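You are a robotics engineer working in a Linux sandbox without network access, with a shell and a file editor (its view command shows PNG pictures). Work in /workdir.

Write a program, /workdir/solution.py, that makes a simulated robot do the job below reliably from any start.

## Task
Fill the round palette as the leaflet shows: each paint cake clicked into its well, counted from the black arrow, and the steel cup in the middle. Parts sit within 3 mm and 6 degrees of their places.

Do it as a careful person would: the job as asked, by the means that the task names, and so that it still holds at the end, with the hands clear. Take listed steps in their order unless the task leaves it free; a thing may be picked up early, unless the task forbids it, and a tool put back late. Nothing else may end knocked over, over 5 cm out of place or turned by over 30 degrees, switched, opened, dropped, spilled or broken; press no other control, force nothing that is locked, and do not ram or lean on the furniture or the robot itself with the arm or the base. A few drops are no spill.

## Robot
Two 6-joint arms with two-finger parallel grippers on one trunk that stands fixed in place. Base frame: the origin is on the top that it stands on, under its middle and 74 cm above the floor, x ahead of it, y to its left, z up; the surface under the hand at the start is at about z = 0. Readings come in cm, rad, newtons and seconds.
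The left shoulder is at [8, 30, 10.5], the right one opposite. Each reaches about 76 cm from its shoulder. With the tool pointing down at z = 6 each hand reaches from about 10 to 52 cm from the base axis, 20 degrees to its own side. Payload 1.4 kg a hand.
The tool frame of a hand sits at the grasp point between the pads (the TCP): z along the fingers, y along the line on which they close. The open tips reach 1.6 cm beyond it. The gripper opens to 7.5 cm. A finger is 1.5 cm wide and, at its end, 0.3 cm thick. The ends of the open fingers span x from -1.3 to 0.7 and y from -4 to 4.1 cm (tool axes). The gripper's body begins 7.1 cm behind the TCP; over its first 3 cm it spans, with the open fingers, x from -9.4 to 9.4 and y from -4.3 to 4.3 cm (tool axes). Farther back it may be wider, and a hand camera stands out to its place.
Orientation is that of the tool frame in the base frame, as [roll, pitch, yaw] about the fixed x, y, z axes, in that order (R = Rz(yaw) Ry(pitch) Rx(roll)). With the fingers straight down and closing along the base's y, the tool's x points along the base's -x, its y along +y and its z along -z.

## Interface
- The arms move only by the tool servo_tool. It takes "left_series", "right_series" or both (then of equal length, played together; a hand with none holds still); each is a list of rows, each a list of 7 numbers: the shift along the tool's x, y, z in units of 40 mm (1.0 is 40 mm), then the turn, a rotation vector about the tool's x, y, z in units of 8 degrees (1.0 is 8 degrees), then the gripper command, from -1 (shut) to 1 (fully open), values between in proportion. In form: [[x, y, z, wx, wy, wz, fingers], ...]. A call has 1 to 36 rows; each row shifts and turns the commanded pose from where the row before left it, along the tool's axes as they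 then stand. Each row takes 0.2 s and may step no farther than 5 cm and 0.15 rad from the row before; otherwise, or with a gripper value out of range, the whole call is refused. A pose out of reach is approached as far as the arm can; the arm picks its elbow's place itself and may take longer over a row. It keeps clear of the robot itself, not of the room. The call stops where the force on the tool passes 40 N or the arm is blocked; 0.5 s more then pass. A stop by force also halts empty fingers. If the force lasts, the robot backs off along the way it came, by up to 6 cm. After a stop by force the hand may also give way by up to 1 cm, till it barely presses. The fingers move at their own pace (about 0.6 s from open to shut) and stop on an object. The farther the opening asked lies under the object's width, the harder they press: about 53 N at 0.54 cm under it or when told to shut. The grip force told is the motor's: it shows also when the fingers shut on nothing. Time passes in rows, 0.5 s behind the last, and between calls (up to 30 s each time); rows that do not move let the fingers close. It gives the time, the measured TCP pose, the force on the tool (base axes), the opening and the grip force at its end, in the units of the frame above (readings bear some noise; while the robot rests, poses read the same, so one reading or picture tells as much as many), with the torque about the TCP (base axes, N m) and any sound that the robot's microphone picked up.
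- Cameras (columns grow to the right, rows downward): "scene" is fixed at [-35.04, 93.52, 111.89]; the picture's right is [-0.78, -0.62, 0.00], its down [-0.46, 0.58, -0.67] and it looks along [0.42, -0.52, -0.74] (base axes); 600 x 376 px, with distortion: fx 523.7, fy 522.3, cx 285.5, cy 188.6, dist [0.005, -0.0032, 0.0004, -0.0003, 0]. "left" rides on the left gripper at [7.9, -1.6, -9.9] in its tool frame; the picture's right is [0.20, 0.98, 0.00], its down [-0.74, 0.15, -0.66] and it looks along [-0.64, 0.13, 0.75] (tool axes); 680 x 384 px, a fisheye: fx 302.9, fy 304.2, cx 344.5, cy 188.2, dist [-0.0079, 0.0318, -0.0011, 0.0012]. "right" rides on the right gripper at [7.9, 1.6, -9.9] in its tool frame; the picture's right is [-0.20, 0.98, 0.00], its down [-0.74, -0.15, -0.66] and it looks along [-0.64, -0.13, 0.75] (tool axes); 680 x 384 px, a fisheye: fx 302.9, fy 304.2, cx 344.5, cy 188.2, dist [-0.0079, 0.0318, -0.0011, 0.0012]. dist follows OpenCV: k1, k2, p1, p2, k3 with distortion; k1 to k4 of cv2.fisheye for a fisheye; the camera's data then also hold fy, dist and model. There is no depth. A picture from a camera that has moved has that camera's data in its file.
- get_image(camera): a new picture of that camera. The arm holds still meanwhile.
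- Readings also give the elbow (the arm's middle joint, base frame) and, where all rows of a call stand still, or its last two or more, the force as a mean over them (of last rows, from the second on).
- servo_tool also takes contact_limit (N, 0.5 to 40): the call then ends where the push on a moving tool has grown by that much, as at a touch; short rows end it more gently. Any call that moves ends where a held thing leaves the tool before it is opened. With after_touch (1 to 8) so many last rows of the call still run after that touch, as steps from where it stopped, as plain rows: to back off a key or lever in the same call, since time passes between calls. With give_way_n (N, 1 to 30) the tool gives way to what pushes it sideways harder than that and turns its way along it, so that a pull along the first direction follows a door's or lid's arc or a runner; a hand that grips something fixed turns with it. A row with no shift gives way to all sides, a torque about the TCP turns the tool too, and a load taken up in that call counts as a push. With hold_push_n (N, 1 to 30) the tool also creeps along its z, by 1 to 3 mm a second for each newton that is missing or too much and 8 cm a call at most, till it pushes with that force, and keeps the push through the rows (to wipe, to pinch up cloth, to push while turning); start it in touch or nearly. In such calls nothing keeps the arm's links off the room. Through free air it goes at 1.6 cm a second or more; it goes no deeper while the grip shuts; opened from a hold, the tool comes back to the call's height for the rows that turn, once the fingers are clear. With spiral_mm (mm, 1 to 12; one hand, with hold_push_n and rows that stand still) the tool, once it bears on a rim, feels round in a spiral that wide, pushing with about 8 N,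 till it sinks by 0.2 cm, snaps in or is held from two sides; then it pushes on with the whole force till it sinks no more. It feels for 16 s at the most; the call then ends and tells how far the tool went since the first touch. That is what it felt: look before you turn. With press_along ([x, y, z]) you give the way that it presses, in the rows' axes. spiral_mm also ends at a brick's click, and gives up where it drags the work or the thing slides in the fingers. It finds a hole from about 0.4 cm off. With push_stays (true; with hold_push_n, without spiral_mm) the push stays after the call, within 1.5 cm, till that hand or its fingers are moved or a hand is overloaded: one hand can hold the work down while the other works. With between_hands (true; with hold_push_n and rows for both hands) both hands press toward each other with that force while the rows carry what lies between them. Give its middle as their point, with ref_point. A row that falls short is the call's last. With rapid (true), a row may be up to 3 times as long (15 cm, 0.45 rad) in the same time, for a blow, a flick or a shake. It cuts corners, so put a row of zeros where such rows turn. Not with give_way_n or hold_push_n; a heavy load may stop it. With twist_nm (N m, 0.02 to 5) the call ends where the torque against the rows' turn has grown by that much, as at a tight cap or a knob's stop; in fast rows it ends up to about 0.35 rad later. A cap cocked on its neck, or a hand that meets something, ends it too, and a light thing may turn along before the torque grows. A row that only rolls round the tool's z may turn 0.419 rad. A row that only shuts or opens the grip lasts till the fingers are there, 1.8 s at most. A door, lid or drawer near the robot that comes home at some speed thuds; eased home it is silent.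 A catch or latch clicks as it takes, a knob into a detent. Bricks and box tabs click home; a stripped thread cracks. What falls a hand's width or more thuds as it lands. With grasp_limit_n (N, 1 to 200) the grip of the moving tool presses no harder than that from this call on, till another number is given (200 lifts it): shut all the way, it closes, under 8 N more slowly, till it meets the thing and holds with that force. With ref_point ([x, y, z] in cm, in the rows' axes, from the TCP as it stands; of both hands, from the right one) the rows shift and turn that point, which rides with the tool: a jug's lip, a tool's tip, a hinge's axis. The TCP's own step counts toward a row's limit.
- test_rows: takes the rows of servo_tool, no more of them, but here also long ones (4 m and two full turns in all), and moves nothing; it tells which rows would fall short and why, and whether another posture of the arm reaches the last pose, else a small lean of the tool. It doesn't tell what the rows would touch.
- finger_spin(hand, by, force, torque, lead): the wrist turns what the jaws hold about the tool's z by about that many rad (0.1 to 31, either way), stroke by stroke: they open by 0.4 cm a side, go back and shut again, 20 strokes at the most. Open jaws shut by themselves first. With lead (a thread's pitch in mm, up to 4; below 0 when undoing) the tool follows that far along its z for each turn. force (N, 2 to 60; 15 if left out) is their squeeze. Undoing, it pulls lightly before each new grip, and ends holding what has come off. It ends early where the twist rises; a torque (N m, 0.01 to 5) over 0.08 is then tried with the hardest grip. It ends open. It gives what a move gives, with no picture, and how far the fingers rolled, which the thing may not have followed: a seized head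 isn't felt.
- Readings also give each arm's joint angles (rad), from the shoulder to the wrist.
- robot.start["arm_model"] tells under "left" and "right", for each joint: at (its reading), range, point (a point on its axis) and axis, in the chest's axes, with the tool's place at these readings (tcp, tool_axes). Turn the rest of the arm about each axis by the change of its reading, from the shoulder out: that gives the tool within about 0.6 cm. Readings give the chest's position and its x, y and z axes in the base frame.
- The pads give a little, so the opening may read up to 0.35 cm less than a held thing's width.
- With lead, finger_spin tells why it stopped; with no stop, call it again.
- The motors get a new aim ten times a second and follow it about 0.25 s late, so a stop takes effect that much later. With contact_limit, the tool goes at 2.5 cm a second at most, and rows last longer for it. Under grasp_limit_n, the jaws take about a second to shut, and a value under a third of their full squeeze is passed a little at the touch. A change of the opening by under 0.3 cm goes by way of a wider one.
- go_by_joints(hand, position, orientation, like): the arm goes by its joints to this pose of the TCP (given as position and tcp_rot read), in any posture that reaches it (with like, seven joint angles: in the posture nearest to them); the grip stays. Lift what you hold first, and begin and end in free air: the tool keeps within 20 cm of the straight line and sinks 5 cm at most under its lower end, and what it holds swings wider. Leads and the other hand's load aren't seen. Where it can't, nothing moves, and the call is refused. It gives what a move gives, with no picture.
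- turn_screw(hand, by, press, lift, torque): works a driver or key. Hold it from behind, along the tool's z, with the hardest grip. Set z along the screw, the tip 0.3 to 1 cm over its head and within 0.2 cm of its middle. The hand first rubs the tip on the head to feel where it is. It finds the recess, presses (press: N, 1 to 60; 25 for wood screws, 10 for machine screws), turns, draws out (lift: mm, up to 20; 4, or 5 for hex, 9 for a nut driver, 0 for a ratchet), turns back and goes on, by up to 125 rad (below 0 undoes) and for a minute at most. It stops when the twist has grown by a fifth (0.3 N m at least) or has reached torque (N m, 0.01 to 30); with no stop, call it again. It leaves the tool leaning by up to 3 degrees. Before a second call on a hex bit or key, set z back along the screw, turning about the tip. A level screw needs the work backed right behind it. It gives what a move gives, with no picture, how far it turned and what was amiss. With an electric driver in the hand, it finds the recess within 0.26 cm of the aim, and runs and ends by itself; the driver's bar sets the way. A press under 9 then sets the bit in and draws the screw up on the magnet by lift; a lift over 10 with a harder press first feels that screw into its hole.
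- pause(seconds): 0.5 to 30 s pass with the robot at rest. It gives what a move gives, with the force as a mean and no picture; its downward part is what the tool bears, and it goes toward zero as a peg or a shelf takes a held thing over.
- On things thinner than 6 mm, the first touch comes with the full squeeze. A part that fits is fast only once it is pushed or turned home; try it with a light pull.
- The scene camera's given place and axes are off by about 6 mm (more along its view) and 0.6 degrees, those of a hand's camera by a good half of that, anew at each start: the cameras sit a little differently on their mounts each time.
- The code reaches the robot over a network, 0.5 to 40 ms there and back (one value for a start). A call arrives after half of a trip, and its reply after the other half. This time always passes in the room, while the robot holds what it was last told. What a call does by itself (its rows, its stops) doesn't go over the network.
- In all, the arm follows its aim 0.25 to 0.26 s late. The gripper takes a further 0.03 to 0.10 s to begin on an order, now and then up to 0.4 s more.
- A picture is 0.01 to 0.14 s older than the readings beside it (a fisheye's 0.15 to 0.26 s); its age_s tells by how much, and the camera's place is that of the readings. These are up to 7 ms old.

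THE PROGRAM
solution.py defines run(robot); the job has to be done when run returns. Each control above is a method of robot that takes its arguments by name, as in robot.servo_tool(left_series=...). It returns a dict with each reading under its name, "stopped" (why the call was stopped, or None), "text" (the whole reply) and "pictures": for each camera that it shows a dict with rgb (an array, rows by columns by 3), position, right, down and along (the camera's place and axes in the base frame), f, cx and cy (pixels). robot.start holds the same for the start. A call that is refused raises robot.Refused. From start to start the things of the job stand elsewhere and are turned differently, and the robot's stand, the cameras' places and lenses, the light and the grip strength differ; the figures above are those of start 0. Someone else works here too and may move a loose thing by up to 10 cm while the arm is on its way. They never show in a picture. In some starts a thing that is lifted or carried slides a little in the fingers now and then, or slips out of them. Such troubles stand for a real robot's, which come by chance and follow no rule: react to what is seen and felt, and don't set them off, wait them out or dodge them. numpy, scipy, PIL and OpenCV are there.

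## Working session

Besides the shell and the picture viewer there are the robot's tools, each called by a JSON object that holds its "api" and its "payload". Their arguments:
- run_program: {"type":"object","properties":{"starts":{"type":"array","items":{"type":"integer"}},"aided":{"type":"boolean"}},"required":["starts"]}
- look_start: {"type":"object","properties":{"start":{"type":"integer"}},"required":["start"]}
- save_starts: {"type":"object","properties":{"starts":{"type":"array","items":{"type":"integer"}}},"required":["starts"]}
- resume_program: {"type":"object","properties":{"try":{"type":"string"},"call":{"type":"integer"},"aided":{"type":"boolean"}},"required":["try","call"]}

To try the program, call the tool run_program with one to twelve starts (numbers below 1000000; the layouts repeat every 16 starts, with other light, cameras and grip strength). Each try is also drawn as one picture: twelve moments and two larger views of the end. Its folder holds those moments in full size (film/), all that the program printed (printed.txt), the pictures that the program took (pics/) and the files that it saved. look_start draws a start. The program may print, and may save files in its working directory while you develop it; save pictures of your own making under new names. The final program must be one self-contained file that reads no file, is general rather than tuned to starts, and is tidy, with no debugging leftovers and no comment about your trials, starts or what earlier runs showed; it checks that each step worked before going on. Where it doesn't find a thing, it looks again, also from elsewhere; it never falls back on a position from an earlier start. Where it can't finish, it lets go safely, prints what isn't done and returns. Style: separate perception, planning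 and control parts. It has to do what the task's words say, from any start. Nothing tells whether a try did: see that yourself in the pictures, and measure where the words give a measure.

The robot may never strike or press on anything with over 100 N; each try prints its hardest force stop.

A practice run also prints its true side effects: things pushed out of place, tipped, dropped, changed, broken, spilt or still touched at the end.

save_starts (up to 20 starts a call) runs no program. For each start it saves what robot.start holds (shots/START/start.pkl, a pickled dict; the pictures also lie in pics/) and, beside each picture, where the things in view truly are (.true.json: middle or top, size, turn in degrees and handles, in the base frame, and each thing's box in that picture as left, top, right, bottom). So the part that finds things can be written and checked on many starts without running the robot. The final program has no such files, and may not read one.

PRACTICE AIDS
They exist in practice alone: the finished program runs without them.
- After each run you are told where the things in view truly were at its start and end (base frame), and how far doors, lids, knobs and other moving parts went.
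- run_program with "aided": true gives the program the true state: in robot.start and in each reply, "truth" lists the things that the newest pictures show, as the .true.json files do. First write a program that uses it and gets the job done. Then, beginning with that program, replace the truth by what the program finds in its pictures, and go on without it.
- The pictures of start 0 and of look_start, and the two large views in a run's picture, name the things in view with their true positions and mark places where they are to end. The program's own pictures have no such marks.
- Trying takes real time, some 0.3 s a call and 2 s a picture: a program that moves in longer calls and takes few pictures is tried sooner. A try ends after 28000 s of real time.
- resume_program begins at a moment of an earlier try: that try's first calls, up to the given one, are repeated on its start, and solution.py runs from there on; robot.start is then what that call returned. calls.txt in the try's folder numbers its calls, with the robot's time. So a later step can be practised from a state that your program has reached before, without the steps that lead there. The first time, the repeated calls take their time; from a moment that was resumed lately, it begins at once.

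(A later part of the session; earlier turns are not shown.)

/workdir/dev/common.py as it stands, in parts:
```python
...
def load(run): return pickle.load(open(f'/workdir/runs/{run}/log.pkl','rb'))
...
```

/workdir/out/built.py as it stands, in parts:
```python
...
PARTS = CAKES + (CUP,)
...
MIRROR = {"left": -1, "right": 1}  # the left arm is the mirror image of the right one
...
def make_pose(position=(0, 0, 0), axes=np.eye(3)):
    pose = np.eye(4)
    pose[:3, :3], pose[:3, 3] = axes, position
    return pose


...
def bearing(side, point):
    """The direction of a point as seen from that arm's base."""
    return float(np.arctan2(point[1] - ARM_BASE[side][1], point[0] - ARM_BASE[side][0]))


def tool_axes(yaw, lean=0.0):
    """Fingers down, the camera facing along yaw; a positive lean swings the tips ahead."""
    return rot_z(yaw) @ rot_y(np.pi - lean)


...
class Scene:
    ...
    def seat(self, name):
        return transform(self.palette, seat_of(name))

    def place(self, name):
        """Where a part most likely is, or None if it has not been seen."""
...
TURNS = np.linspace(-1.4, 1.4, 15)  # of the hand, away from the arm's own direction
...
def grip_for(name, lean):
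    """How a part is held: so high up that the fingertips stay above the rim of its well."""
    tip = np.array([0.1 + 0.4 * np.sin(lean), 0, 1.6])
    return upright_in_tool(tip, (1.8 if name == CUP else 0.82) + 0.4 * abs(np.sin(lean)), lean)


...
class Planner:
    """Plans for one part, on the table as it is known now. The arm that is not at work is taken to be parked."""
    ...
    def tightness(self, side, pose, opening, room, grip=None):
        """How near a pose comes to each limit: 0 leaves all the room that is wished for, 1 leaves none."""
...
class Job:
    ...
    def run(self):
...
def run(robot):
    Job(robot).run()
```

```bash
cd /workdir && cat src/c_view.py
```

```text
# ======================================================================
# Perception: pictures and contour fitting
# ======================================================================


def sample(image, pixels):
    """Values of a float image between its pixels; NaN outside it."""
    flat = np.asarray(pixels, np.float32).reshape(-1, 2)
    grid = np.pad(flat, ((0, 256 - len(flat) % 256), (0, 0))).reshape(-1, 256, 2)
    values = cv2.remap(image, grid, None, cv2.INTER_LINEAR, borderValue=(np.nan,) * 3)
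    return values.reshape(-1, *image.shape[2:])[:len(flat)].reshape(*np.shape(pixels)[:-1], *image.shape[2:])


def given_camera_pose(picture):
    u, _, vt = np.linalg.svd(np.column_stack([picture["right"], picture["down"], picture["along"]]))
    return make_pose(picture["position"], u @ vt)


TABLE_COLOUR = np.array([137.0, 153.0, 133.0], np.float32)  # in white light


def greenness(rgb):
    return np.log(rgb + 12) @ np.float32([-0.5, 1, -0.5])


def colourfulness(rgb):
    return np.ptp(rgb, axis=-1) / (rgb.max(-1) + 25)


def balanced(rgb):
    """The picture without its colour cast and at a standard brightness; the table top is the reference."""
    green = greenness(rgb)
    table = (green > 0.07) & (green < 0.3)
    return rgb * TABLE_COLOUR / np.median(rgb[table], 0) if table.sum() > 500 else rgb


PAINTS = {"yellow": (223, 187, 36), "orange": (228, 123, 51), "red": (211, 62, 52), "pink": (229, 116, 158),
          "purple": (120, 67, 144), "blue": (57, 83, 166), "teal": (52, 140, 138), "green": (86, 155, 58),
          "brown": (129, 79, 55), "black": (61, 57, 58), "white": (231, 227, 217)}


def likeness(rgb, name):
    """How much (0 to 1) each pixel looks like that cake, in light or shade."""
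    if name == "black":
        return np.clip((110 - rgb.max(-1)) / 55, 0, 1) * np.clip(3 - 10 * colourfulness(rgb), 0, 1)
    if name == "white":
        return np.clip((rgb.min(-1) - 90) / 130, 0, 1) * np.clip(1.4 - 10 * np.abs(greenness(rgb)), 0, 1)
    grey = unit(np.ones(3, np.float32))
    tint, wanted = unit(rgb + 4) - grey, unit(np.float32(PAINTS[name]) + 4) - grey
    share = tint @ wanted / (wanted @ wanted)
    stray = np.linalg.norm(tint - share[..., None] * wanted, axis=-1)
    return np.clip(share, 0, 1) * np.exp(-(stray / 0.16) ** 2)


def paint_of(colours):
    """For each colour, the name of the nearest paint; an empty name where the colour is not known."""
    def traits(rgb):
        return np.c_[unit(rgb + 4), 0.12 * np.log(rgb.max(1) + 4)]

    nearest = cdist(traits(colours), traits(np.array(list(PAINTS.values())))).argmin(1)
    return np.where(np.isnan(colours[:, 0]), "", np.array(list(PAINTS))[nearest])


def is_table(rgb):
    return (greenness(rgb) > 0.06) & (colourfulness(rgb) < 0.3)


def is_ground(rgb):
    """Table, board or palette, as against the room around them."""
    return is_table(rgb) | (colourfulness(rgb) < 0.14)


class View:
    """A picture with its lens and its camera's pose. Pixels that show nothing of use are NaN."""

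    def __init__(self, picture, pose):
        self.pose = pose
        self.focal = np.array([picture["f"], picture.get("fy", picture["f"])])
        self.centre = np.array([picture["cx"], picture["cy"]])
        self.fisheye = picture.get("model") == "fisheye"
        self.dist = np.array(picture.get("dist", np.zeros(5)), float)
        self.rgb = balanced(cv2.GaussianBlur(np.asarray(picture["rgb"], np.float32), (0, 0), 0.6))
        if self.fisheye:
            self.hide(cv2.dilate(cv2.erode(np.uint8(self.rgb.max(2) < 8), np.ones((7, 7))), np.ones((15, 15))))

    @property
    def eye(self):
        return self.pose[:3, 3]

    def hide(self, mask):
        self.rgb[mask > 0] = np.nan

    def project(self, points):
        local = (np.asarray(points, float) - self.eye) @ self.pose[:3, :3]
        if self.fisheye:
            off_axis = np.hypot(local[..., 0], local[..., 1]) + 1e-12
            theta = np.arctan2(off_axis, local[..., 2])
            bent = theta * np.polyval([*self.dist[3::-1], 1], np.minimum(theta, 1.3) ** 2)
            return local[..., :2] * (bent / off_axis)[..., None] * self.focal + self.centre
        x, y = np.moveaxis(local[..., :2] / np.maximum(local[..., 2:], 1e-3), -1, 0)
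        k1, k2, p1, p2, k3 = self.dist
        r2 = np.minimum(x * x + y * y, 2.0)
        gain = 1 + r2 * (k1 + r2 * (k2 + r2 * k3))
        return np.stack([x * gain + 2 * p1 * x * y + p2 * (r2 + 2 * x * x),
                         y * gain + 2 * p2 * x * y + p1 * (r2 + 2 * y * y)], -1) * self.focal + self.centre

    def colours(self, points):
        return sample(self.rgb, self.project(points))

    def pixels_per_cm(self, point):
        return self.focal[0] / np.linalg.norm(point - self.eye)

    def silhouette(self, solids, margin=0):
        """A mask of the convex solids that are given by their corners."""
        mask = np.zeros(self.rgb.shape[:2], np.uint8)
        for corners in solids:
            pixels = np.clip(self.project(corners), -4000, 4000)
            cv2.fillConvexPoly(mask, cv2.convexHull(np.int32(np.round(pixels))), 1)
        return cv2.dilate(mask, cv2.getStructuringElement(cv2.MORPH_ELLIPSE, (2 * margin + 1,) * 2))


def cylinder(pose, radius, height):
    rim = radius * around(16)
    return transform(pose, np.vstack([rim, rim + height * UP]))


# A contour is an array (n, 3, 3). For each of its points it holds the place, the
# direction along the contour, and the direction across it in which the picture gets brighter.

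def circle_contour(centre, radius, count, brighter_outside):
    radial = around(count)
    return np.stack([centre + radius * radial, np.cross(UP, radial), radial if brighter_outside else -radial], 1)


def line_contour(start, end, count, brighter):
    points = start + np.linspace(0.12, 0.88, count)[:, None] * (end - start)
    return np.stack([points, np.tile(unit(end - start), (count, 1)), np.tile(brighter, (count, 1))], 1)


def contour_in_view(view, pose, contour):
    """The pixels of a contour, and its normals there, which point to the brighter side."""
    pixels = view.project(transform(pose, contour[:, 0]))
    along, across = (view.project(transform(pose, contour[:, 0] + 0.01 * contour[:, k])) - pixels for k in (1, 2))
    normals = unit(along[:, ::-1] * [1, -1])
    return pixels, normals * np.where((normals * across).sum(1) < 0, -1, 1)[:, None]


def strongest_edges(strength, offsets):
    """For each row, the offset and height of its peak. Rows with gaps or without a peak get height 0."""
    whole = np.isfinite(strength).all(1)
    strength = np.nan_to_num(strength)
    best = strength.argmax(1)
    inner, rows = np.clip(best, 1, len(offsets) - 2), np.arange(len(best))
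    before, peak, after = (strength[rows, inner + k] for k in (-1, 0, 1))
    between = np.clip(0.5 * (before - after) / (before - 2 * peak + after - 1e-9), -1, 1)
    return offsets[inner] + between * (offsets[1] - offsets[0]), peak * (whole & (best == inner)), whole


def brightness_edges(image, least):
    """An edge finder for steps in brightness of at least that size."""
    def find(pixels, normals, reach):
        offsets = np.arange(-reach - 1, reach + 1.01, 0.5)
        profile = sample(image, pixels[:, None] + offsets[:, None] * normals[:, None])
        offset, height, whole = strongest_edges(profile[:, 2:] - profile[:, :-2], offsets[1:-1])
        return offset, np.clip(height / least - 0.5, 0, 1), whole
    return find


@dataclass
class Fit:
    pose: np.ndarray
    seen: int = 0  # contour points in view
    matched: int = 0  # those of them that lie on an edge

    @property
    def support(self):
        return self.matched / max(self.seen, 1)


def fit_contours(view, pose, contour, find_edges, reach, expected, spread):
    """Move a pose so that its contour meets the edges found within reach pixels of it.

    The pose is drawn toward the expected one; spread tells how far it may stray from it (three shifts, three turns).
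    """
    pixels, normals = contour_in_view(view, pose, contour)
    offset, weight, whole = find_edges(pixels, normals, reach)
    points, edges = contour[:, 0], pixels + offset[:, None] * normals

    def misses(trial):
        return ((view.project(transform(trial, points)) - edges) * normals).sum(1)

    pull = np.diag(np.asarray(spread, float) ** -2)
    for tolerance in np.geomspace(reach / 2, max(reach / 6, 0.45), 4):
        miss = misses(pose)
        slope = np.column_stack([(misses(displaced(pose, 1e-4 * axis)) - miss) / 1e-4 for axis in np.eye(6)])
        weighted = slope.T * weight / (1 + (miss / tolerance) ** 2) / max(reach / 3, 1) ** 2
        pose = displaced(pose, -np.linalg.solve(weighted @ slope + pull, weighted @ miss + pull @ difference(pose, expected)))
    return Fit(pose, int(whole.sum()), int(((weight > 0.3) & (np.abs(misses(pose)) < 0.9)).sum()))


def table_grid(corner, far_corner, height, cell):
    x, y = np.meshgrid(np.arange(corner[0], far_corner[0], cell), np.arange(corner[1], far_corner[1], cell), indexing="ij")
    return np.dstack([x, y, np.full_like(x, height)])


def peaks(score, apart, least, most):
    """Indices of the highest local maxima of a map, the best first."""
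    is_peak = (score >= cv2.dilate(score, np.ones((2 * apart + 1,) * 2))) & (score > least)
    return sorted(map(tuple, np.argwhere(is_peak)), key=lambda index: -score[index])[:most]


# ======================================================================
# Perception: the hand in its own camera
# ======================================================================

# A finger with its pad at y = 0: tip (inner, outer, rear), bend, shoulder, and the pad's rear corner.
FINGER = np.array([[0.75, -0.03, 1.35], [0.89, 0.18, 1.26], [-0.41, -0.07, 1.21],
                   [0.92, 0.645, -1.49], [0.96, 2.085, -5.04], [-4.49, 0.12, -3.51]])


def finger_corners(opening, sign, corners=FINGER):
    return (corners + [0, opening / 2, 0]) * [1, sign, 1]


def gripper_solids(opening):
    """Convex pieces that cover the gripper as its own camera sees it, in the tool's frame."""
    waist = [[0.92, 0, -1.49], [-2.8, 0, -1.49], [-2.8, 0.5, -1.49], FINGER[3]]
    neck = [[1.0, 0.2, -4.0], [1.0, 1.75, -4.0], [-5.0, 0.1, -4.0], [-5.0, 1.5, -4.0]]
    root = list(itertools.product((1.05, -6.8), (0.15, 2.4), (-5.4, -7.6)))
    solids = [finger_corners(opening, sign, np.vstack(piece))
              for sign in (1, -1) for piece in ((FINGER[:3], waist), (waist, neck), (neck, root))]
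    rail = [np.array(list(itertools.product((1.2, -8.5), (y, y + 2), (-6.3, -11)))) for y in range(-6, 6, 2)]
    return solids + rail


def find_camera_mount(picture, expected, opening):
    """Where a hand's camera truly sits in the tool's frame, from the outline of the open fingers."""
    lines = []
    for sign in (1, -1):
        inner, outer, rear, bend, shoulder, heel = finger_corners(opening, sign)
        outward = np.array([0.0, sign, 0.0])
        lines += [line_contour(outer, bend, 14, outward), line_contour(bend, shoulder, 14, outward),
                  line_contour(rear, heel, 18, -outward), line_contour(inner, rear, 4, -outward),
                  line_contour(inner, outer, 3, UP)]
    view = View(picture, expected)
    grey = view.rgb.mean(2)
    fit = Fit(np.eye(4))
    for reach in (24, 14, 8, 4, 2, 2):
        finder = brightness_edges(np.log(grey + 10), 0.05) if reach > 2 else brightness_edges(grey, 5)
        fit = fit_contours(view, fit.pose, np.vstack(lines), finder, reach, np.eye(4), [0.4] * 3 + [0.005] * 3)
    return Fit(invert(fit.pose) @ expected, fit.seen, fit.matched)


# ======================================================================
# Perception: the palette
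# ======================================================================

PLATE_EDGE = circle_contour(PLATE_TOP * UP, PLATE_RADIUS, 150, False)
ARROW_EDGE = np.vstack([line_contour(a, b, 10, unit(np.cross(b - a, UP))) for a, b in zip(ARROW, np.roll(ARROW, -1, 0))])


def ring_contour(name):
    inner, outer, top = ring_of(name)
    centre = np.r_[seat_of(name)[:2], top]
    count = int(18 * inner)
    return np.vstack([circle_contour(centre, inner, count, True), circle_contour(centre, outer, count, False)])


RING_EDGES = np.vstack([ring_contour(name) for name in PARTS])


def contour_contrast(view, image, pose, contour, width, full):
    """For each point, how clearly (-1 to 1) the image steps up across the contour; NaN where it is hidden."""
    pixels, normals = contour_in_view(view, pose, contour)
    return np.clip((sample(image, pixels + width * normals) - sample(image, pixels - width * normals)) / full, -1, 1)


def plate_outline(view, pose):
    """The plate's silhouette: its upper edge on the far side, its lower edge on the near side."""
    outline = PLATE_EDGE.copy()
    toward_eye = transform(invert(pose), view.eye) - outline[:, 0]
    outline[(toward_eye * outline[:, 2]).sum(1) < 0, 0, 2] = 0
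    return outline


def plate_candidates(view, corner, far_corner):
    """Middles of white discs of the plate's size within a stretch of the table."""
    cell, count = 0.4, 34
    grid = table_grid(np.subtract(corner, count * cell), np.add(far_corner, count * cell), PLATE_TOP, cell)
    rgb = view.colours(grid)
    white = (greenness(rgb) < 0.08) & (colourfulness(rgb) < 0.2) & (rgb[..., 0] > 135)
    votes = np.float32(np.where(np.isnan(rgb[..., 0]), 0, np.where(white, 1, -1)))
    distance = cell * np.hypot(*np.mgrid[-count:count + 1, -count:count + 1])
    kernel = np.float32(np.where(distance < PLATE_RADIUS, 1, np.where(distance < count * cell, -1, 0)))
    score = cv2.filter2D(votes, -1, kernel / np.abs(kernel).sum())[count:-count, count:-count]
    return [grid[count:, count:][index] * [1, 1, 0] for index in peaks(score, 8, 0.1, 3)]


def turn_evidence(view, pose, filled):
    """How well a turn of the palette agrees with the arrow and with the colours of the seated cakes."""
    width = max(0.26 * view.pixels_per_cm(pose[:3, 3]), 1.5)
    contrast = contour_contrast(view, np.log(view.rgb.max(2) + 30), pose, ARROW_EDGE, width, 0.6)
    shaped = np.nan_to_num(contrast).reshape(3, -1).mean(1).min() > 0.6
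    black = paint_of(view.colours(transform(pose, [ARROW.mean(0)])))[0] == "black"
    cakes = [name for name in filled if name not in (CUP, "black", "white")]
    tops = np.reshape([seat_of(name) + CAKE_HEIGHT * UP for name in cakes], (-1, 3))
    return int(shaped and black) + sum(paint == name for paint, name in zip(paint_of(view.colours(transform(pose, tops))), cakes))


def fit_palette(view, image, guess, filled, spread):
    """Fit the rings and edges of the palette from a close guess. Also tells whether its turn showed."""
    turns = [guess @ make_pose(axes=rot_z(k * SLOT_ANGLE)) for k in range(12)]
    evidence = np.array([turn_evidence(view, pose, filled) for pose in turns])
    turn_shows = evidence.max() > np.sort(evidence)[-2]
    guess = turns[evidence.argmax()] if turn_shows else guess
    width = max(0.13 * view.pixels_per_cm(guess[:3, 3]), 1.5)
    fit = Fit(guess)
    for reach in (1.5 * width, width, width, 1.5):
        seated = [cylinder(fit.pose @ make_pose(seat_of(name) + 0.6 * UP), radius_of(name), height_of(name) - 0.6) for name in filled]
        edges = brightness_edges(np.where(view.silhouette(seated) > 0, np.float32(np.nan), image), 0.03)
        fit = fit_contours(view, fit.pose, np.vstack([PLATE_EDGE, ARROW_EDGE, RING_EDGES]), edges, reach, guess, spread)
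    return fit, turn_shows


def rough_palette(view, image, guess, spread):
    """The palette's pose from its outline, at the turn nearest to the guess among those that fit the wells."""
    off_the_table = brightness_edges(cv2.GaussianBlur(-np.clip(greenness(view.rgb), 0, 0.2), (5, 5), 1), 0.015)
    pose, scale = guess, view.pixels_per_cm(guess[:3, 3])
    for reach in (1.3, 0.7, 0.3):
        pose = fit_contours(view, pose, plate_outline(view, pose), off_the_table, max(reach * scale, 2), guess, spread).pose
    turns = [pose @ make_pose(axes=rot_z(angle)) for angle in np.arange(-0.5, 0.5, 1 / 40) * SLOT_ANGLE]
    marks = np.vstack([ARROW_EDGE, RING_EDGES])
    return max(turns, key=lambda turned: np.nansum(contour_contrast(view, image, turned, marks, max(0.13 * scale, 1), 0.15)))


def find_palette(view, expected, stretch, filled):
    """The best fit of the palette, where it is expected or else within a stretch of the table, and whether its turn showed."""
    image, loose = np.log(view.rgb[..., 0] + 30), [2, 2, 0.7, 0.05, 0.05, 0.1]
    best = fit_palette(view, image, expected, filled, [0.3, 0.3, 0.1, 0.005, 0.005, 0.01])
    for centre in plate_candidates(view, *stretch):
        if best[0].support > 0.7:
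            break
        guess = rough_palette(view, image, make_pose(centre, expected[:3, :3]), loose)
        best = max(best, fit_palette(view, image, guess, filled, loose), key=lambda found: found[0].matched - 0.25 * found[0].seen)
    return best
```

```bash
cd /workdir && cat src/d_parts.py src/d_sheet.py exp/tail.py dev/sol.py dev/show.py dev/ed.py
```

```text
# ======================================================================
# Perception: cakes and cup
# ======================================================================


def ranked(values, share):
    """Per row, the value that this share of its known values lies below; NaN where too few are known."""
    known = np.isfinite(values).sum(1)
    value = np.sort(values, 1)[np.arange(len(values)), np.int32(share * known)]
    return np.where(known >= 0.7 * values.shape[1], value, np.nan)


def cake_scores(view, name, places, count):
    """For each place, by how much a cake's top there looks more like that paint than its surroundings do."""
    ring = around(count)
    top = np.vstack([0 * UP, 0.85 * ring]) + CAKE_HEIGHT * UP
    beside = np.vstack([1.8 * ring, 2.2 * ring @ rot_z(np.pi / count)])
    behind = ((view.eye - places) @ beside.T < 0)[..., None]
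    inside = likeness(view.colours(places[:, None] + top), name)
    rgb = view.colours(places[:, None] + beside + behind * CAKE_HEIGHT * UP)
    outside = np.maximum(likeness(rgb, name), 0.6 * ~is_ground(rgb))
    return np.nan_to_num(ranked(inside, 0.1) - (ranked(outside, 0.7) + ranked(outside, 0.88)) / 2)


def cup_scores(view, places, count):
    """For each place, how much of a thin bright rim around a dark grey mouth shows there."""
    radii = (CUP_BORE + CUP_RADIUS) / 2 + 0.13 * np.arange(-5, 6)
    rgb = view.colours(places[:, None] + radii[:, None, None, None] * around(count) + CUP_HEIGHT * UP)
    shine = np.log(rgb[..., 0] + 30) - 2 * greenness(rgb)
    before_white = likeness(rgb[6:], "white") > 0.5
    ridge = (shine[3:-3] - np.maximum(shine[:-6], shine[6:] * ~before_white)).max(0)
    votes = np.clip(ridge / 0.07 - 0.5, -0.5, 1) * (colourfulness(rgb[0]) < 0.18)
    darkness = np.clip((160 - ranked(rgb[0, ..., 0], 0.5)) / 30, 0, 1)
    return np.nan_to_num(darkness * (1.6 * np.nansum(votes, 1) / np.maximum(np.isfinite(votes).sum(1), 0.75 * count) - 0.6))


def part_scores(view, name, places, count=16):
    return cup_scores(view, places, count) if name == CUP else cake_scores(view, name, places, count)


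@dataclass
class Sighting:
    score: float
    place: np.ndarray  # the middle of the underside
    distance: float  # from the camera


def find_parts(view, names, corner, far_corner, floor, cell):
    """For each name, the likely places of that part within a stretch of the table, the best first."""
    grid = table_grid(corner, far_corner, floor, cell).reshape(-1, 3)
    grid = grid[unit(view.eye - grid)[:, 2] > 0.42]
    tops = {height: view.colours(grid + height * UP) for height in set(map(height_of, names))}
    taken = {height: np.isfinite(top[:, 0]) & (np.abs(greenness(top) - 0.2) > 0.1) | (colourfulness(top) > 0.3) for height, top in tops.items()}
    paints = {height: paint_of(top[taken[height]]) for height, top in tops.items()}
    found = {name: [] for name in names}
    for name in names:
        height = height_of(name)
        places = grid[taken[height]][np.isin(paints[height], ["black", "white"] if name == CUP else [name])]
        places = places[part_scores(view, name, places, 4) > 0.05]
        scores = part_scores(view, name, places)
        while len(found[name]) < 3 and scores.max(initial=0) > 0.15:
            near = flat_distance(places, places[scores.argmax()]) < 2
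            place = places[near & (scores > 0.8 * scores.max())].mean(0)
            found[name].append(Sighting(scores.max(), place, np.linalg.norm(place - view.eye)))
            scores[near] = 0
    return found


def colour_edges(rgb, least):
    """An edge finder for steps of any kind in colour or brightness."""
    def find(pixels, normals, reach):
        offsets = np.arange(-reach - 1, reach + 1.01, 0.5)
        profile = sample(rgb, pixels[:, None] + offsets[:, None] * normals[:, None])
        offset, height, whole = strongest_edges(np.linalg.norm(profile[:, 2:] - profile[:, :-2], axis=2), offsets[1:-1])
        return offset, np.clip(height / least - 0.5, 0, 1), whole
    return find


# The circles of a part as its rounded edges show in a picture: radius and height.
CAKE_CIRCLES = {"top": (1.24, 1.79), "paint": (1.24, 0.61), "foot": (1.26, 0.12)}
CUP_CIRCLES = {"top": (2.27, 3.72), "bore": (2.03, 3.72), "foot": (2.25, 0.14)}


def part_edges(name, eye):
    """The contour that a part shows to an eye; both are in the part's frame."""
    circles = CUP_CIRCLES if name == CUP else CAKE_CIRCLES
    radius, top = circles["top"]
    edges = []
    for kind, (size, height) in circles.items():
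        if (kind, name) != ("paint", "white") and (kind != "bore" or eye[2] > top):
            circle = circle_contour(height * UP, size, 40, True)
            shows_whole = eye[2] > top if height == top else kind == "foot" and eye[2] < 0
            edges.append(circle[shows_whole | (((eye - circle[:, 0]) * circle[:, 2]).sum(1) > 0)])
    aside = np.arccos(radius / max(np.hypot(eye[0], eye[1]), radius))
    count = round(5 * np.sin(angle_between(eye, UP)))
    for side in heading(np.arctan2(eye[1], eye[0]) + np.array([-aside, aside])):
        edges.append(line_contour(radius * side + 0.5 * UP, radius * side + top * UP, count, side))
    return np.vstack(edges)


def slide_onto_edges(view, pose, contour, reach):
    """The pose, shifted by up to reach across the line of sight and a little along it, where its contour meets most edges."""
    middle = pose[:3, 3]
    sight = unit(middle - view.eye)
    sideways = unit(np.cross(sight, view.pose[:3, 1]))
    across = np.array([sideways, np.cross(sight, sideways)]) * 1.3 / view.pixels_per_cm(middle)
    count = int(reach / np.linalg.norm(across[0])) + 1
    shifts = np.mgrid[-count:count + 1, -count:count + 1].reshape(2, -1).T @ across
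    offsets = (view.project(middle + shifts) - view.project(middle))[:, None]
    trials = []
    for depth in (-0.4, 0, 0.4):
        pixels, normals = contour_in_view(view, shifted(pose, depth * sight), contour)
        steps = sample(view.rgb, pixels + normals + offsets) - sample(view.rgb, pixels - normals + offsets)
        strength = np.nan_to_num(np.tanh(np.linalg.norm(steps, axis=2) / 25), nan=0.35).mean(1)
        scores = strength - 0.04 * (np.linalg.norm(shifts, axis=1) / reach + abs(depth))
        trials.append((scores.max(), shifts[scores.argmax()] + depth * sight))
    return shifted(pose, max(trials, key=lambda trial: trial[0])[1])


def fit_part(view, name, expected, spread, reach):
    """Fit a part that lies within reach of where it is expected."""
    def edges(pose):
        return part_edges(name, transform(invert(pose), view.eye))

    fit = Fit(slide_onto_edges(view, expected, edges(expected), reach))
    for pixels in (2.5, 2, 1.5):
        fit = fit_contours(view, fit.pose, edges(fit.pose), colour_edges(view.rgb, 6), pixels, expected, spread)
    return fit


def shows_part(view, name, fit):
    """Whether a fit lies on edges and, for a cake, on the right paint."""
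    if fit.seen < 15 or fit.support < 0.4:
        return False
    if name == CUP:
        return True
    toward_eye = unit(transform(invert(fit.pose), view.eye) * [1, 1, 0])
    points = np.vstack([0.8 * around(8) + CAKE_HEIGHT * UP, CAKE_RADIUS * toward_eye + np.linspace(0.8, 1.4, 5)[:, None] * UP])
    return (paint_of(view.colours(transform(fit.pose, points))) == name).sum() >= 3


# ======================================================================
# Perception: the leaflet on its stand
# ======================================================================


def leaflet_scores(views, places):
    """For places (x, y, yaw of the lower edge's middle): how well paper lies inside the sheet's border, and table outside."""
    slope = rot_y(LEAFLET_LEAN) @ UP
    left, right = np.array([[0, 0.5, 0], [0, -0.5, 0]]) * LEAFLET_WIDTH
    border = np.vstack([line_contour(1.25 * left, 1.25 * right, 22, slope)]
                       + [line_contour(end, end + 12 * slope, 6, -unit(end)) for end in (left, right)])
    points = border[:, 0] + np.array([0.3, 1.2, -0.4, -1.5])[:, None, None] * border[:, 2]
    points = np.array([transform(make_pose([x, y, 0], rot_z(yaw)), points) for x, y, yaw in places])
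    scores = 0
    for view in views:
        rgb = view.colours(points)
        table, paper = is_table(rgb), (greenness(rgb) < 0.06) & (rgb[..., 0] > 135)
        scores += (paper[:, :2] & table[:, 2:]).sum((1, 2)) - (table[:, :2].sum((1, 2)) + paper[:, 2:].sum((1, 2))) / 4
    return scores


def find_leaflet(views, place, reach):
    """The leaflet's place, searched for within reach (x, y, yaw) of a guess, and its score."""
    for step in (np.array([1.5, 3, 0.08]), np.array([0.4, 0.6, 0.02])):
        counts = np.ceil(reach / step).astype(int)
        shifts = step * np.array(list(itertools.product(*(range(-n, n + 1) for n in counts))))
        scores = leaflet_scores(views, place + shifts) - 0.2 * np.abs(shifts).sum(1)
        place, reach = place + shifts[scores.argmax()], step
    return place, scores.max()


def leaflet_gaps(place, points):
    """Distances of points from the leaflet with its stand; zero inside it."""
    x, y, z = transform(invert(make_pose([*place[:2], 0], rot_z(place[2]))), points).T
    outside = [z * np.sin(LEAFLET_LEAN) - x * np.cos(LEAFLET_LEAN), x - LEAFLET_DEPTH, abs(y) - LEAFLET_WIDTH / 2, z - LEAFLET_HEIGHT]
    return np.linalg.norm(np.maximum(outside, 0), axis=0)




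# ---- development logging (not part of the final program)
import pickle, traceback
class Rec:
    def __init__(s, robot):
        s.r=robot; s.log=[('start',{},robot.start)]; s.start=robot.start; s.Refused=robot.Refused; s.last=robot.start; s.T={}
        s.out=open('out.txt','w'); s.see(robot.start); s.ev=[]
    def P(s,*a): print(len(s.log)-1,*a,file=s.out,flush=True)
    def see(s,o):
        for x in o.get('truth',[]):
            n=x['name'].replace(' paint cake','').replace('steel water ','')
            if n in s.T and n!=getattr(s,'held',None) and np.linalg.norm(np.subtract(x['centre'],s.T[n]['centre']))>.45: s.P('   MOVED',n,s.T[n]['centre'],x['centre'],s.T[n].get('yaw'),x.get('yaw'),'tilt',x.get('tilt'))
            s.T[n]=x
    def __getattr__(s,n):
        f=getattr(s.r,n)
        def g(**k):
            out=f(**k); s.log.append((n,k,out)); s.see(out)
            if 'left_position' in out:
                s.last=out; h='left' if 'left_series' in k else 'right'
                extra=[l for l in out['text'].split('\n') if not l.startswith(('left','right','chest','t:'))]
                if extra or 'hold_push_n' in k or np.linalg.norm(out[h+'_ft_force'])>14: s.P('   call',h,'t',out['t'],k.get('hold_push_n',''),'F',out[h+'_ft_force'],'w',out[h+'_grip_width'],extra)
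            elif n=='test_rows' and 'every row is in reach' not in out['text']: s.P('   test',out['text'][:200])
            return out
        return g
def run(robot):
    np.set_printoptions(precision=2,suppress=True,linewidth=220)
    r=Rec(robot); r.held=None; G=globals(); P=r.P
    def tpal(): T=r.T; return make_pose([*T['round palette']['centre'][:2],0],rot_z(np.radians(T['round palette']['yaw']+90)))
    def tr(n): return ('true',r.T[n]['centre'],'tilt',r.T[n]['tilt']) if n in r.T else ()
    def hook(o,n,after=None,before=None):
        f=o[n] if isinstance(o,dict) else getattr(o,n)
        def g(*a,**k):
            if before: before(*a)
            out=f(*a,**k)
            if after: after(out,*a)
            return out
        o.__setitem__(n,g) if isinstance(o,dict) else setattr(o,n,g)
    def step(n):
        def b(j,*a):
            nm=a[0] if a and isinstance(a[0],str) else j.load and j.load.name; r.held=j.load and j.load.name
            P('==',n,nm,'t',r.last['t'],*((j.scene.place(nm),*tr(nm)) if n=='pick' else ()))
        hook(Job,n,before=b)
    for n in ('pick','insert','press','set_down','survey','check_all'):
        if hasattr(Job,n): step(n)
    hook(Job,'go_above',lambda s,j,n,st,*a: P('  stand',*((s.side,'lean %.2f turn %.2f cost %.2f'%(lean_of(s.grip),wrap(yaw_of(s.pose)+np.pi-bearing(s.side,s.pose[:3,3])),s.cost),s.hover[:3,3]-s.pose[:3,3],'err',difference(j.arms.tool(s.side),s.hover)[:3]) if s else (None,len(st)))))
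    def shows(ok,v,n,f):
        P('  fit',n,f.pose[:3,3],f.pose[:3,2],f.seen,'%.2f'%f.support,ok,*tr(n)); r.ev.append(('fit',len(r.log)-1,n,v.pose,f.pose,f.support,ok))
    hook(G,'shows_part',shows)
    def pal(o,v,*a):
        d=difference(o[0].pose,job.scene.palette); r.ev.append(('pal',len(r.log)-1,None,v.pose,o[0].pose,o[0].support,o[1]))
        if o[0].seen: P('  pal',d[:3],np.degrees(d[3:]),o[0].seen,'%.2f'%o[0].support,o[1])
    hook(G,'find_palette',pal)
    def seat(s,j,h,n):
        if s is not None and j.load:
            e=(invert(s)@j.arms.tool(h)@j.load.pose)
            P('  rel',e[:3,3],*(('true',transform(invert(tpal()),r.T[n]['centre'])-seat_of(n)-height_of(n)/2*UP,r.T[n]['tilt']) if n in r.T else ()))
    hook(Job,'look_at_seat',seat)
    def stock(o,s,*a):
        P('  leaflet',s.leaflet,'pal',s.palette[:2,3],'%.1f'%np.degrees(yaw_of(s.palette)),'spots',len(s.bare_spots),'cal',np.degrees(s.calibration.state[:12]))
        if r.T:
            L=r.T['colour wheel leaflet']; P('  true   ',(make_pose([*L['centre'][:2],0],rot_z(np.radians(L['yaw']+90)))@make_pose([-9.65,0,0]))[:2,3],np.radians(L['yaw']+90).round(2),tpal()[:2,3],np.degrees(yaw_of(tpal())).round(1))
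        P('  parts',*[f"{n}:{None if s.place(n) is None else (s.place(n)-(r.T[n]['centre'] if n in r.T else 0))[:2].round(1)}" for n in PARTS if n not in s.seated])
    hook(Scene,'take_stock',stock)
    hook(Setback,'__init__',before=lambda e,*a: P('!! SETBACK',*a))
    try:
        job=Job(r); job.run(); P('end t',r.last['t'],'clicked',len(job.clicked),'seated',len(job.scene.seated))
    except Exception: P(traceback.format_exc()); raise
    finally:
        for n,k,o in r.log:
            for p in o.get('pictures',{}).values(): p['rgb']=cv2.imencode('.png',np.asarray(p['rgb']))[1]
        pickle.dump((r.log,r.ev),open('log2.pkl','wb'))
import glob,sys,types
sys.path.insert(0,'/workdir/dev')
src=''.join(open(f).read() for f in sorted(glob.glob('/workdir/src/*.py')))
open('/workdir/out/built.py','w').write(src)
sys.path.insert(0,'/workdir/out')
import built as S
from built import *
from common import start,truth,load,sheet,pickle,json
np.set_printoptions(precision=2,suppress=True,linewidth=190)
def rpose(rep,h): return make_pose(rep[h+'_position'],Rotation.from_euler('xyz',rep[h+'_tcp_rot']).as_matrix())
def shots(run):
    T={}
    for i,(n,k,o) in enumerate(load(run)):
        if 'left_position' in o: last=o
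        for x in o.get('truth',[]): T[x['name'].replace(' paint cake','').replace('steel water ','')]=x
        for c,p in o.get('pictures',{}).items(): yield i,c,p,last,dict(T)
def tpal(T): return make_pose([*T['round palette']['centre'][:2],0],rot_z(np.radians(T['round palette']['yaw']+90)))
def draw(rgb,pts,k=2,gamma=1):
    im=cv2.resize((255*(np.nan_to_num(rgb)/255.)**gamma).astype(np.uint8),None,fx=k,fy=k,interpolation=cv2.INTER_CUBIC)
    for P,col in zip(pts,[(255,0,0),(0,0,255),(0,255,255),(255,0,255)]*9):
        for u in P: cv2.circle(im,tuple(np.round(np.clip(u,-1e4,1e4)*k+(k-1)/2).astype(int).tolist()),1 if k>1 else 0,col,-1)
    return im
def true_views(run):
    """hand views with the camera pose taken from the palette fit and the palette's true pose"""
    mount={}
    for i,c,p,rep,T in shots(run):
        if c=='scene': continue
        tool=rpose(rep,c)
        if c not in mount: mount[c]=find_camera_mount(p,invert(tool)@given_camera_pose(p),rep[c+'_grip_width']).pose
        v=View(p,tool@mount[c]); v.hide(v.silhouette([transform(tool,s) for s in gripper_solids(rep[c+'_grip_width'])],2))
        tp=tpal(T); r=find_palette(v,(15,-35),(45,35),yaw_of(tp),[],[2,2,.7,.05,.05,.1])
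        if r is None or r[0].support<.55 or r[0].seen<250 or flat_distance(r[0].pose[:3,3],tp[:3,3])>4: continue
        v.pose=tp@invert(r[0].pose)@v.pose; v.tool=v.pose@invert(mount[c])
        yield i,c,v,T
def tpart(T,n): return make_pose([*T[n]['centre'][:2],T[n]['foot_top_z'][0]])
def calibrated(run):
    """all views of a run with the poses of the final calibration"""
    S=list(shots(run)); cal=Calibration(given_camera_pose([p for i,c,p,rep,T in S if c=='scene'][0]))
    for i,c,p,rep,T in S:
        if i==0 and c!='scene': cal.mounts[c]=find_camera_mount(p,invert(rpose(rep,c))@given_camera_pose(p),7.5).pose
    cal.relocate_palette(tpal(S[2][4]))
    def mk(c,p,rep):
        rd=None if c=='scene' else rpose(rep,c); v=View(p,cal.camera(c,rd)); v.rd=rd; v.rep=rep; v.raw=p['rgb']
        if rd is not None: v.tool=cal.true_tool(c,rd); v.hide(v.silhouette([transform(v.tool,s) for s in gripper_solids(rep[c+'_grip_width'])],2))
        return v
    for i,c,p,rep,T in S[:16]:
        v=mk(c,p,rep); k=cal.palette(); r=find_palette(v,k[:2,3]-6,k[:2,3]+6,yaw_of(k),[],[2,2,.7,.05,.05,.1])
        if r and r[0].seen>300 and r[0].support>(.35 if c=='scene' else .55): cal.update(c,v.rd,r[0].pose)
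    return cal,[(i,c,mk(c,p,rep),T) for i,c,p,rep,T in S]
def surveys():
    for f in sorted(glob.glob('/workdir/out/00[78]_*.pkl')):
        cal,V,T=pickle.load(open(f,'rb'))
        for i,c,v in V: v.rgb=v.rgb.astype(np.float32)
        yield f.split('start')[-1][:-4],cal,V,T
def crop(v,p,half=5,size=120):
    c=v.project(p); k=size/2/(half*v.pixels_per_cm(np.array(p)))
    return cv2.warpAffine(np.clip(np.nan_to_num(v.rgb),0,255).astype(np.uint8),np.array([[k,0,size/2-k*c[0]],[0,k,size/2-k*c[1]]]),(size,size),flags=cv2.INTER_CUBIC)
class Run:
    """a dev log: pictures by call number, with truth and the fits that the program made"""
    def __init__(s,name):
        s.log,s.ev=pickle.load(open(f'/workdir/runs/{name}/log2.pkl','rb')); s.T=[]; s.rep=[]; T={}; s.name=name
        for n,k,o in s.log:
            if 'left_position' in o: last=o
            for x in o.get('truth',[]): T[x['name'].replace(' paint cake','').replace('steel water ','')]=x
            s.T.append(dict(T)); s.rep.append(last)
        s.cal=calibration_from({c:s.shot(0,c) for c in ('scene','left','right')})
    def shot(s,i,c=None):
        P=s.log[i][2]['pictures']; c=c or list(P)[0]; p=dict(P[c]); p['rgb']=cv2.imdecode(p['rgb'],1)
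        return Shot(c,p,{h:rpose(s.rep[i],h) for h in MIRROR},{h:s.rep[i][h+'_grip_width'] for h in MIRROR})
    def view(s,i,pose=None):
        sh=s.shot(i); v=Scene(s.cal).view(sh); v.raw=sh.picture['rgb']; v.cam=sh.camera
        if pose is not None: v.pose=pose
        if sh.camera!='scene': v.tool=v.pose@invert(s.cal.mounts[sh.camera])
        return v
def overlay(v,n,pose,h=70,k=2,raw=False):
    P=v.project(transform(pose,part_edges(n,transform(invert(pose),v.eye))[:,0])); c=np.int32(P.mean(0))
    im=np.pad(v.raw if raw else np.clip(np.nan_to_num(v.rgb),0,255),((h,h),(h,h),(0,0)))
    return draw(im[c[1]:c[1]+2*h,c[0]:c[0]+2*h],[P-c+h],k)
from sol import *
ims=[]; Rs={}
for a in sys.argv[1:]:
    name,I=a.split(':'); R=Rs.get(name) or Run(name); Rs={name:R}
    for i in map(int,I.split(',')):
        while not R.log[i][2].get('pictures'): i+=1
        v=R.view(i); P=[]
        for k,j,n,vp,fp,sup,ok in R.ev:
            if j==i:
                v.pose=vp
                c=part_edges(n,transform(invert(fp),v.eye)) if k=='fit' else np.vstack([PLATE_EDGE,ARROW_EDGE]+[ring_contour(n) for n in PARTS])[::2]
                P.append(v.project(transform(fp,c[:,0])))
        ims.append(cv2.putText(draw(v.raw,P,1),f'{name}:{i}',(5,15),0,.5,(255,255,0)))
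sheet(ims,'out/a.png',min(len(ims),2 if len(ims)<5 else 3))
def sub(f,a,b):
    f='/workdir/'+f; s=open(f).read(); assert s.count(a)>=1,a; open(f,'w').write(s.replace(a,b))
def cut(f,a,b,new):
    f='/workdir/'+f; s=open(f).read(); i=s.index(a); j=s.index(b,i+1) if b else len(s); open(f,'w').write(s[:i]+new+s[j:])
```

View /workdir/start0/pics/000_scene.png

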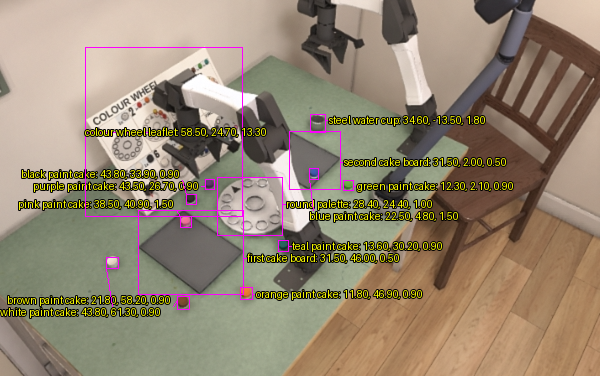

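```bash
cd /workdir && grep -v "stops so far" runs/010_start9/out.txt | grep -n "parts\|leaflet\|true   " | cut -c1-400; grep -v "stops so far" runs/010_start9/out.txt | grep -B3 -A22 -m1 "== pick pink" | cut -c1-220
```

```text
20:28   leaflet [49.6  11.4   0.02] pal [31.15  8.36] -4.3 spots 1033 cal [-0.18 -0.11 -0.11  0.6  -0.15 -2.82  0.07  0.05  0.12 -0.19 -1.28  2.91]
21:28   true    [49.36 11.16] 0.03 [31.3  8. ] -4.0
22:28   parts yellow:[-0.4  0.4] orange:[-0.6  0.5] red:[-0.8  0.2] pink:[-0.4  0.2] purple:[-0.2  0.4] blue:[-0.   0.3] teal:[-0.2  0.2] green:[-0.2  0.1] brown:[-1.1  0.1] black:[-0.2  0.3] white:[-0.2  0.4] cup:[-0.1  0.3]
242:333    MOVED colour wheel leaflet [59.0, 11.5, 13.3] [59.6, 10.7, 13.3] -88.0 -90.0 tilt 0
122   rel [-0.08 -0.06  1.05] true [-0.14  0.01  1.05] 1
127   pal [-0.06  0.04  0.  ] [0.05 0.25 0.25] 592 0.68 True
127   fit red [30.64  0.41  1.22] [ 0. -0.  1.] 84 0.82 True true [30.7, 0.0, 2.1] tilt 0
127 == pick pink t 185.5 [17.71 28.01  0.3 ] true [18.1, 27.8, 0.9] tilt 0
130   stand left lean 0.15 turn 0.60 cost 3.25 [0.  0.  6.5] err [-0.07 -0.02  0.12]
131   fit pink [17.71 27.99  0.17] [-0. -0.  1.] 82 0.79 True true [18.1, 27.8, 0.9] tilt 0
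133   fit pink [17.67 27.91  0.1 ] [-0. -0.  1.] 84 0.73 True true [18.1, 27.8, 0.9] tilt 0
136    MOVED pink [18.1, 27.8, 0.9] [18.1, 27.8, 7.5] 52.0 52.0 tilt 0
136 == insert pink t 202.1
136   stand None 0
136 == set_down pink t 202.1
138   stand left lean 0.15 turn 0.00 cost 0.00 [0.  0.  6.5] err [-0.08  0.06 -0.05]
142 == pick pink t 214.3 [13.98  7.95  0.48] true [14.2, 7.7, 0.9] tilt 0
144   stand left lean 0.15 turn 0.00 cost 3.00 [0.  0.  6.5] err [ 0.03  0.03 -0.  ]
145   fit pink [14.03  8.04  0.48] [-0.  0.  1.] 80 0.79 True true [14.2, 7.7, 0.9] tilt 0
147   fit pink [14.05  8.04  0.31] [0. 0. 1.] 82 0.67 True true [14.2, 7.7, 0.9] tilt 0
150    MOVED pink [14.2, 7.7, 0.9] [14.1, 7.6, 7.3] -43.0 -43.0 tilt 0
150 == insert pink t 223.6
150   stand None 0
150 == set_down pink t 223.6
152   stand left lean 0.15 turn 0.00 cost 0.00 [0.  0.  6.5] err [-0.06  0.07  0.13]
156 == pick pink t 233.3 [13.99  8.08  0.5 ] true [14.1, 7.8, 0.9] tilt 0
158   stand left lean 0.15 turn 0.00 cost 3.00 [0.  0.  6.5] err [ 0.04 -0.04  0.02]
159   fit pink [13.92  8.17  0.47] [-0.  0.  1.] 80 0.79 True true [14.1, 7.8, 0.9] tilt 0
161   fit pink [13.94  8.15  0.32] [-0.  0.  1.] 82 0.66 True true [14.1, 7.8, 0.9] tilt 0
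164    MOVED pink [14.2, 7.8, 0.9] [14.1, 7.7, 7.5] -43.0 -43.0 tilt 1
```

```bash
cd /workdir && grep -v "stops so far" runs/010_start15/out.txt | grep -n "parts\|leaflet\|true   " | cut -c1-400; grep -v "stops so far" runs/010_start15/out.txt | grep -B3 -A16 -m1 "== pick blue" | cut -c1-220; ls runs | tail -20; du -sh runs; df -h . | tail -1
```

```text
17:28   leaflet [50.   15.    0.02] pal [31.12 14.04] -0.0 spots 986 cal [ 0.11 -0.14 -0.03  0.72  0.06 -0.65  1.1   0.03  0.12 -0.29  1.32  0.5 ]
18:28   true    [50.05 15.03] 0.02 [31.5 14. ] 0.0
19:28   parts yellow:[-0.3 -0. ] orange:[-1.  -0.3] red:[-0.3  0.1] pink:[-1.   0.2] purple:[-0.3 -0. ] blue:[-0.2 -0.1] teal:[-0.9  0.3] green:[-0.2 -0.2] brown:[-0.3  0.1] black:[-0.8 -0.1] white:[-0.3  0.2] cup:[-15.4  37.1]
291:390   leaflet [50.   15.6   0.02] pal [31.22 14.09] -0.0 spots 1056 cal [-0.09 -0.1   0.01  0.67  0.16 -0.79  0.89  0.54 -0.36 -0.2   1.39  0.07]
292:390   true    [50.05 15.03] 0.02 [31.5 14. ] 0.0
293:390   parts blue:[-0.3 -0.1] cup:[-0.7  0.3]
120    call left t 193.8 12 F [-0.4, 1.7, 12.5] w 2.41 ['heard: snap']
123   pal [0.08 0.01 0.05] [-0.22  0.14  0.06] 538 0.90 True
123   fit purple [24.21 10.17  1.51] [0. 0. 1.] 80 0.62 True true [24.6, 10.0, 2.1] tilt 0
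123 == pick blue t 198.5 [ 7.5  -8.18  0.3 ] true [8.0, -7.9, 0.9] tilt 0
125   stand left lean 0.15 turn 0.00 cost 3.00 [0.  0.  6.5] err [-0.25  0.1   0.13]
126   fit blue [ 7.65 -7.84  0.64] [-0.  0.  1.] 80 0.79 True true [8.0, -7.9, 0.9] tilt 0
128   fit blue [ 7.61 -7.84  0.62] [-0.  0.  1.] 84 0.79 True true [8.0, -7.9, 0.9] tilt 0
131    MOVED blue [8.1, -7.9, 0.9] [8.0, -8.4, 7.1] -104.0 -104.0 tilt 0
131 == insert blue t 209.4
131   stand None 0
131 == set_down blue t 209.4
133   stand left lean 0.14 turn 0.00 cost 0.00 [0.  0.  6.5] err [0.03 0.22 0.13]
135    call left t 215.6 3 F [1.3, -4.1, 3.7] w 2.47 []
137 == pick blue t 219.6 [13.87 -8.03  0.48] true [14.4, -8.0, 0.9] tilt 0
139   stand left lean 0.15 turn 0.00 cost 3.00 [0.  0.  6.5] err [0.1  0.03 0.12]
140   fit blue [13.98 -8.04  0.63] [-0.  0.  1.] 80 0.78 True true [14.4, -8.0, 0.9] tilt 0
142   fit blue [13.95 -7.96  0.55] [-0.  0.  1.] 82 0.79 True true [14.4, -8.0, 0.9] tilt 0
145    MOVED blue [14.3, -8.1, 0.9] [14.4, -8.1, 7.1] -95.0 -94.0 tilt 0
145 == insert blue t 228.7
145   stand None 0
007_start0
007_start1
007_start11
007_start12
007_start4
007_start5
007_start7
007_start9
008_start15
009_start0
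009_start13
009_start6
010_start1
010_start15
010_start2
010_start3
010_start4
010_start5
010_start7
010_start9
1.7G	runs
/dev/vda        252G  3.9G   78G   5% /
```

```bash
cd /workdir && cat > dev/replay.py <<'E'
from sol import *
class End(Exception): pass
class Replay:
    class Refused(Exception): pass
    def __init__(s,name,stop=10**9):
        s.log=pickle.load(open(f'/workdir/runs/{name}/log2.pkl','rb'))[0]; s.i=0; s.stop=stop; s.start=s.get(0)
    def get(s,i):
        o=dict(s.log[i][2])
        if 'pictures' in o: o['pictures']={c:dict(p,rgb=cv2.imdecode(p['rgb'],1)) for c,p in o['pictures'].items()}
        return o
    def __getattr__(s,n):
        def g(**k):
            s.i+=1
            if s.i>s.stop or s.i>=len(s.log): raise End()
            assert s.log[s.i][0]==n,(s.i,n,s.log[s.i][0])
            return s.get(s.i)
        return g
def replay(name,stop):
    r=Replay(name,stop); j=Job(r)
    try: j.run()
    except End: pass
    return j
E
cat > dev/t_a.py <<'E'
from replay import *
j=replay('010_start9',136)
s=j.scene
for n in PARTS: print(n,s.place(n),[(round(float(x.score),2),x.place) for x in s.sightings[n]][:3] if n in('cup','white','black') else '')
print(s.seat('pink'))
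P=Planner(s,'pink')
for side in MIRROR:
  for t in TURNS[::2]:
    g=grip_for('pink',.15); ax=tool_axes(bearing(side,s.seat('pink'))+t,.15); print(side,round(t,1),P.tightness(side,make_pose(s.seat('pink')-ax@g[:3,3],ax),3.5,.8))
E
time python dev/t_a.py
```

```text
orange: a move was stopped (stopped in row 1 (left hand): the force on the tool passed its limit at 40 N (the readings are from after the stop); the commanded pose is now the measured one)
orange: a move was stopped (stopped in row 4 (right hand): the held thing left the tool; the commanded pose is now the measured one)
yellow [37.87  3.91  1.2 ] 
orange [34.72  1.2   1.2 ] 
red [30.63  0.42  1.2 ] 
pink [17.71 27.99  0.17] 
purple [30.54 28.59  0.3 ] 
blue [ 39.98 -23.03   0.3 ] 
teal [17.02 -0.8   0.3 ] 
green [ 27.5  -20.45   0.3 ] 
brown [54.61 36.64  0.3 ] 
black [16.25 -7.54  0.3 ] [(0.85, array([16.11, -8.17,  0.3 ])), (0.69, array([10.3 , -3.55,  0.3 ])), (0.8, array([16.4, -6.8,  0.3]))]
white [26.71 33.39  0.3 ] [(0.87, array([26.71, 33.39,  0.3 ]))]
cup [27.99  3.5   0.3 ] [(0.8, array([27.99,  3.5 ,  0.3 ]))]
[26.7  1.8  1.2]
left -1.4 [0.   0.   0.   1.27 0.  ]
left -1.0 [0.   0.   0.   1.33 0.  ]
left -0.6 [0.   0.   0.   1.33 0.  ]
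left -0.2 [0.   0.   0.   1.34 0.  ]
left 0.2 [0.   0.   0.   1.34 0.  ]
left 0.6 [0.   0.   0.   1.34 0.  ]
left 1.0 [0.   0.   0.   1.34 0.  ]
left 1.4 [0.   0.   0.   1.34 0.  ]
right -1.4 [0.   0.   0.   1.34 0.  ]
right -1.0 [0.   0.   0.   1.34 0.  ]
right -0.6 [0.   0.   0.   1.34 0.  ]
right -0.2 [0.   0.   0.   1.34 0.  ]
right 0.2 [0.   0.   0.   1.34 0.  ]
right 0.6 [0.   0.   0.   1.34 0.  ]
right 1.0 [0.   0.   0.   1.34 0.  ]
right 1.4 [0.   0.   0.   1.34 0.  ]
real	0m23.942s
user	0m23.880s
sys	0m0.602s
```

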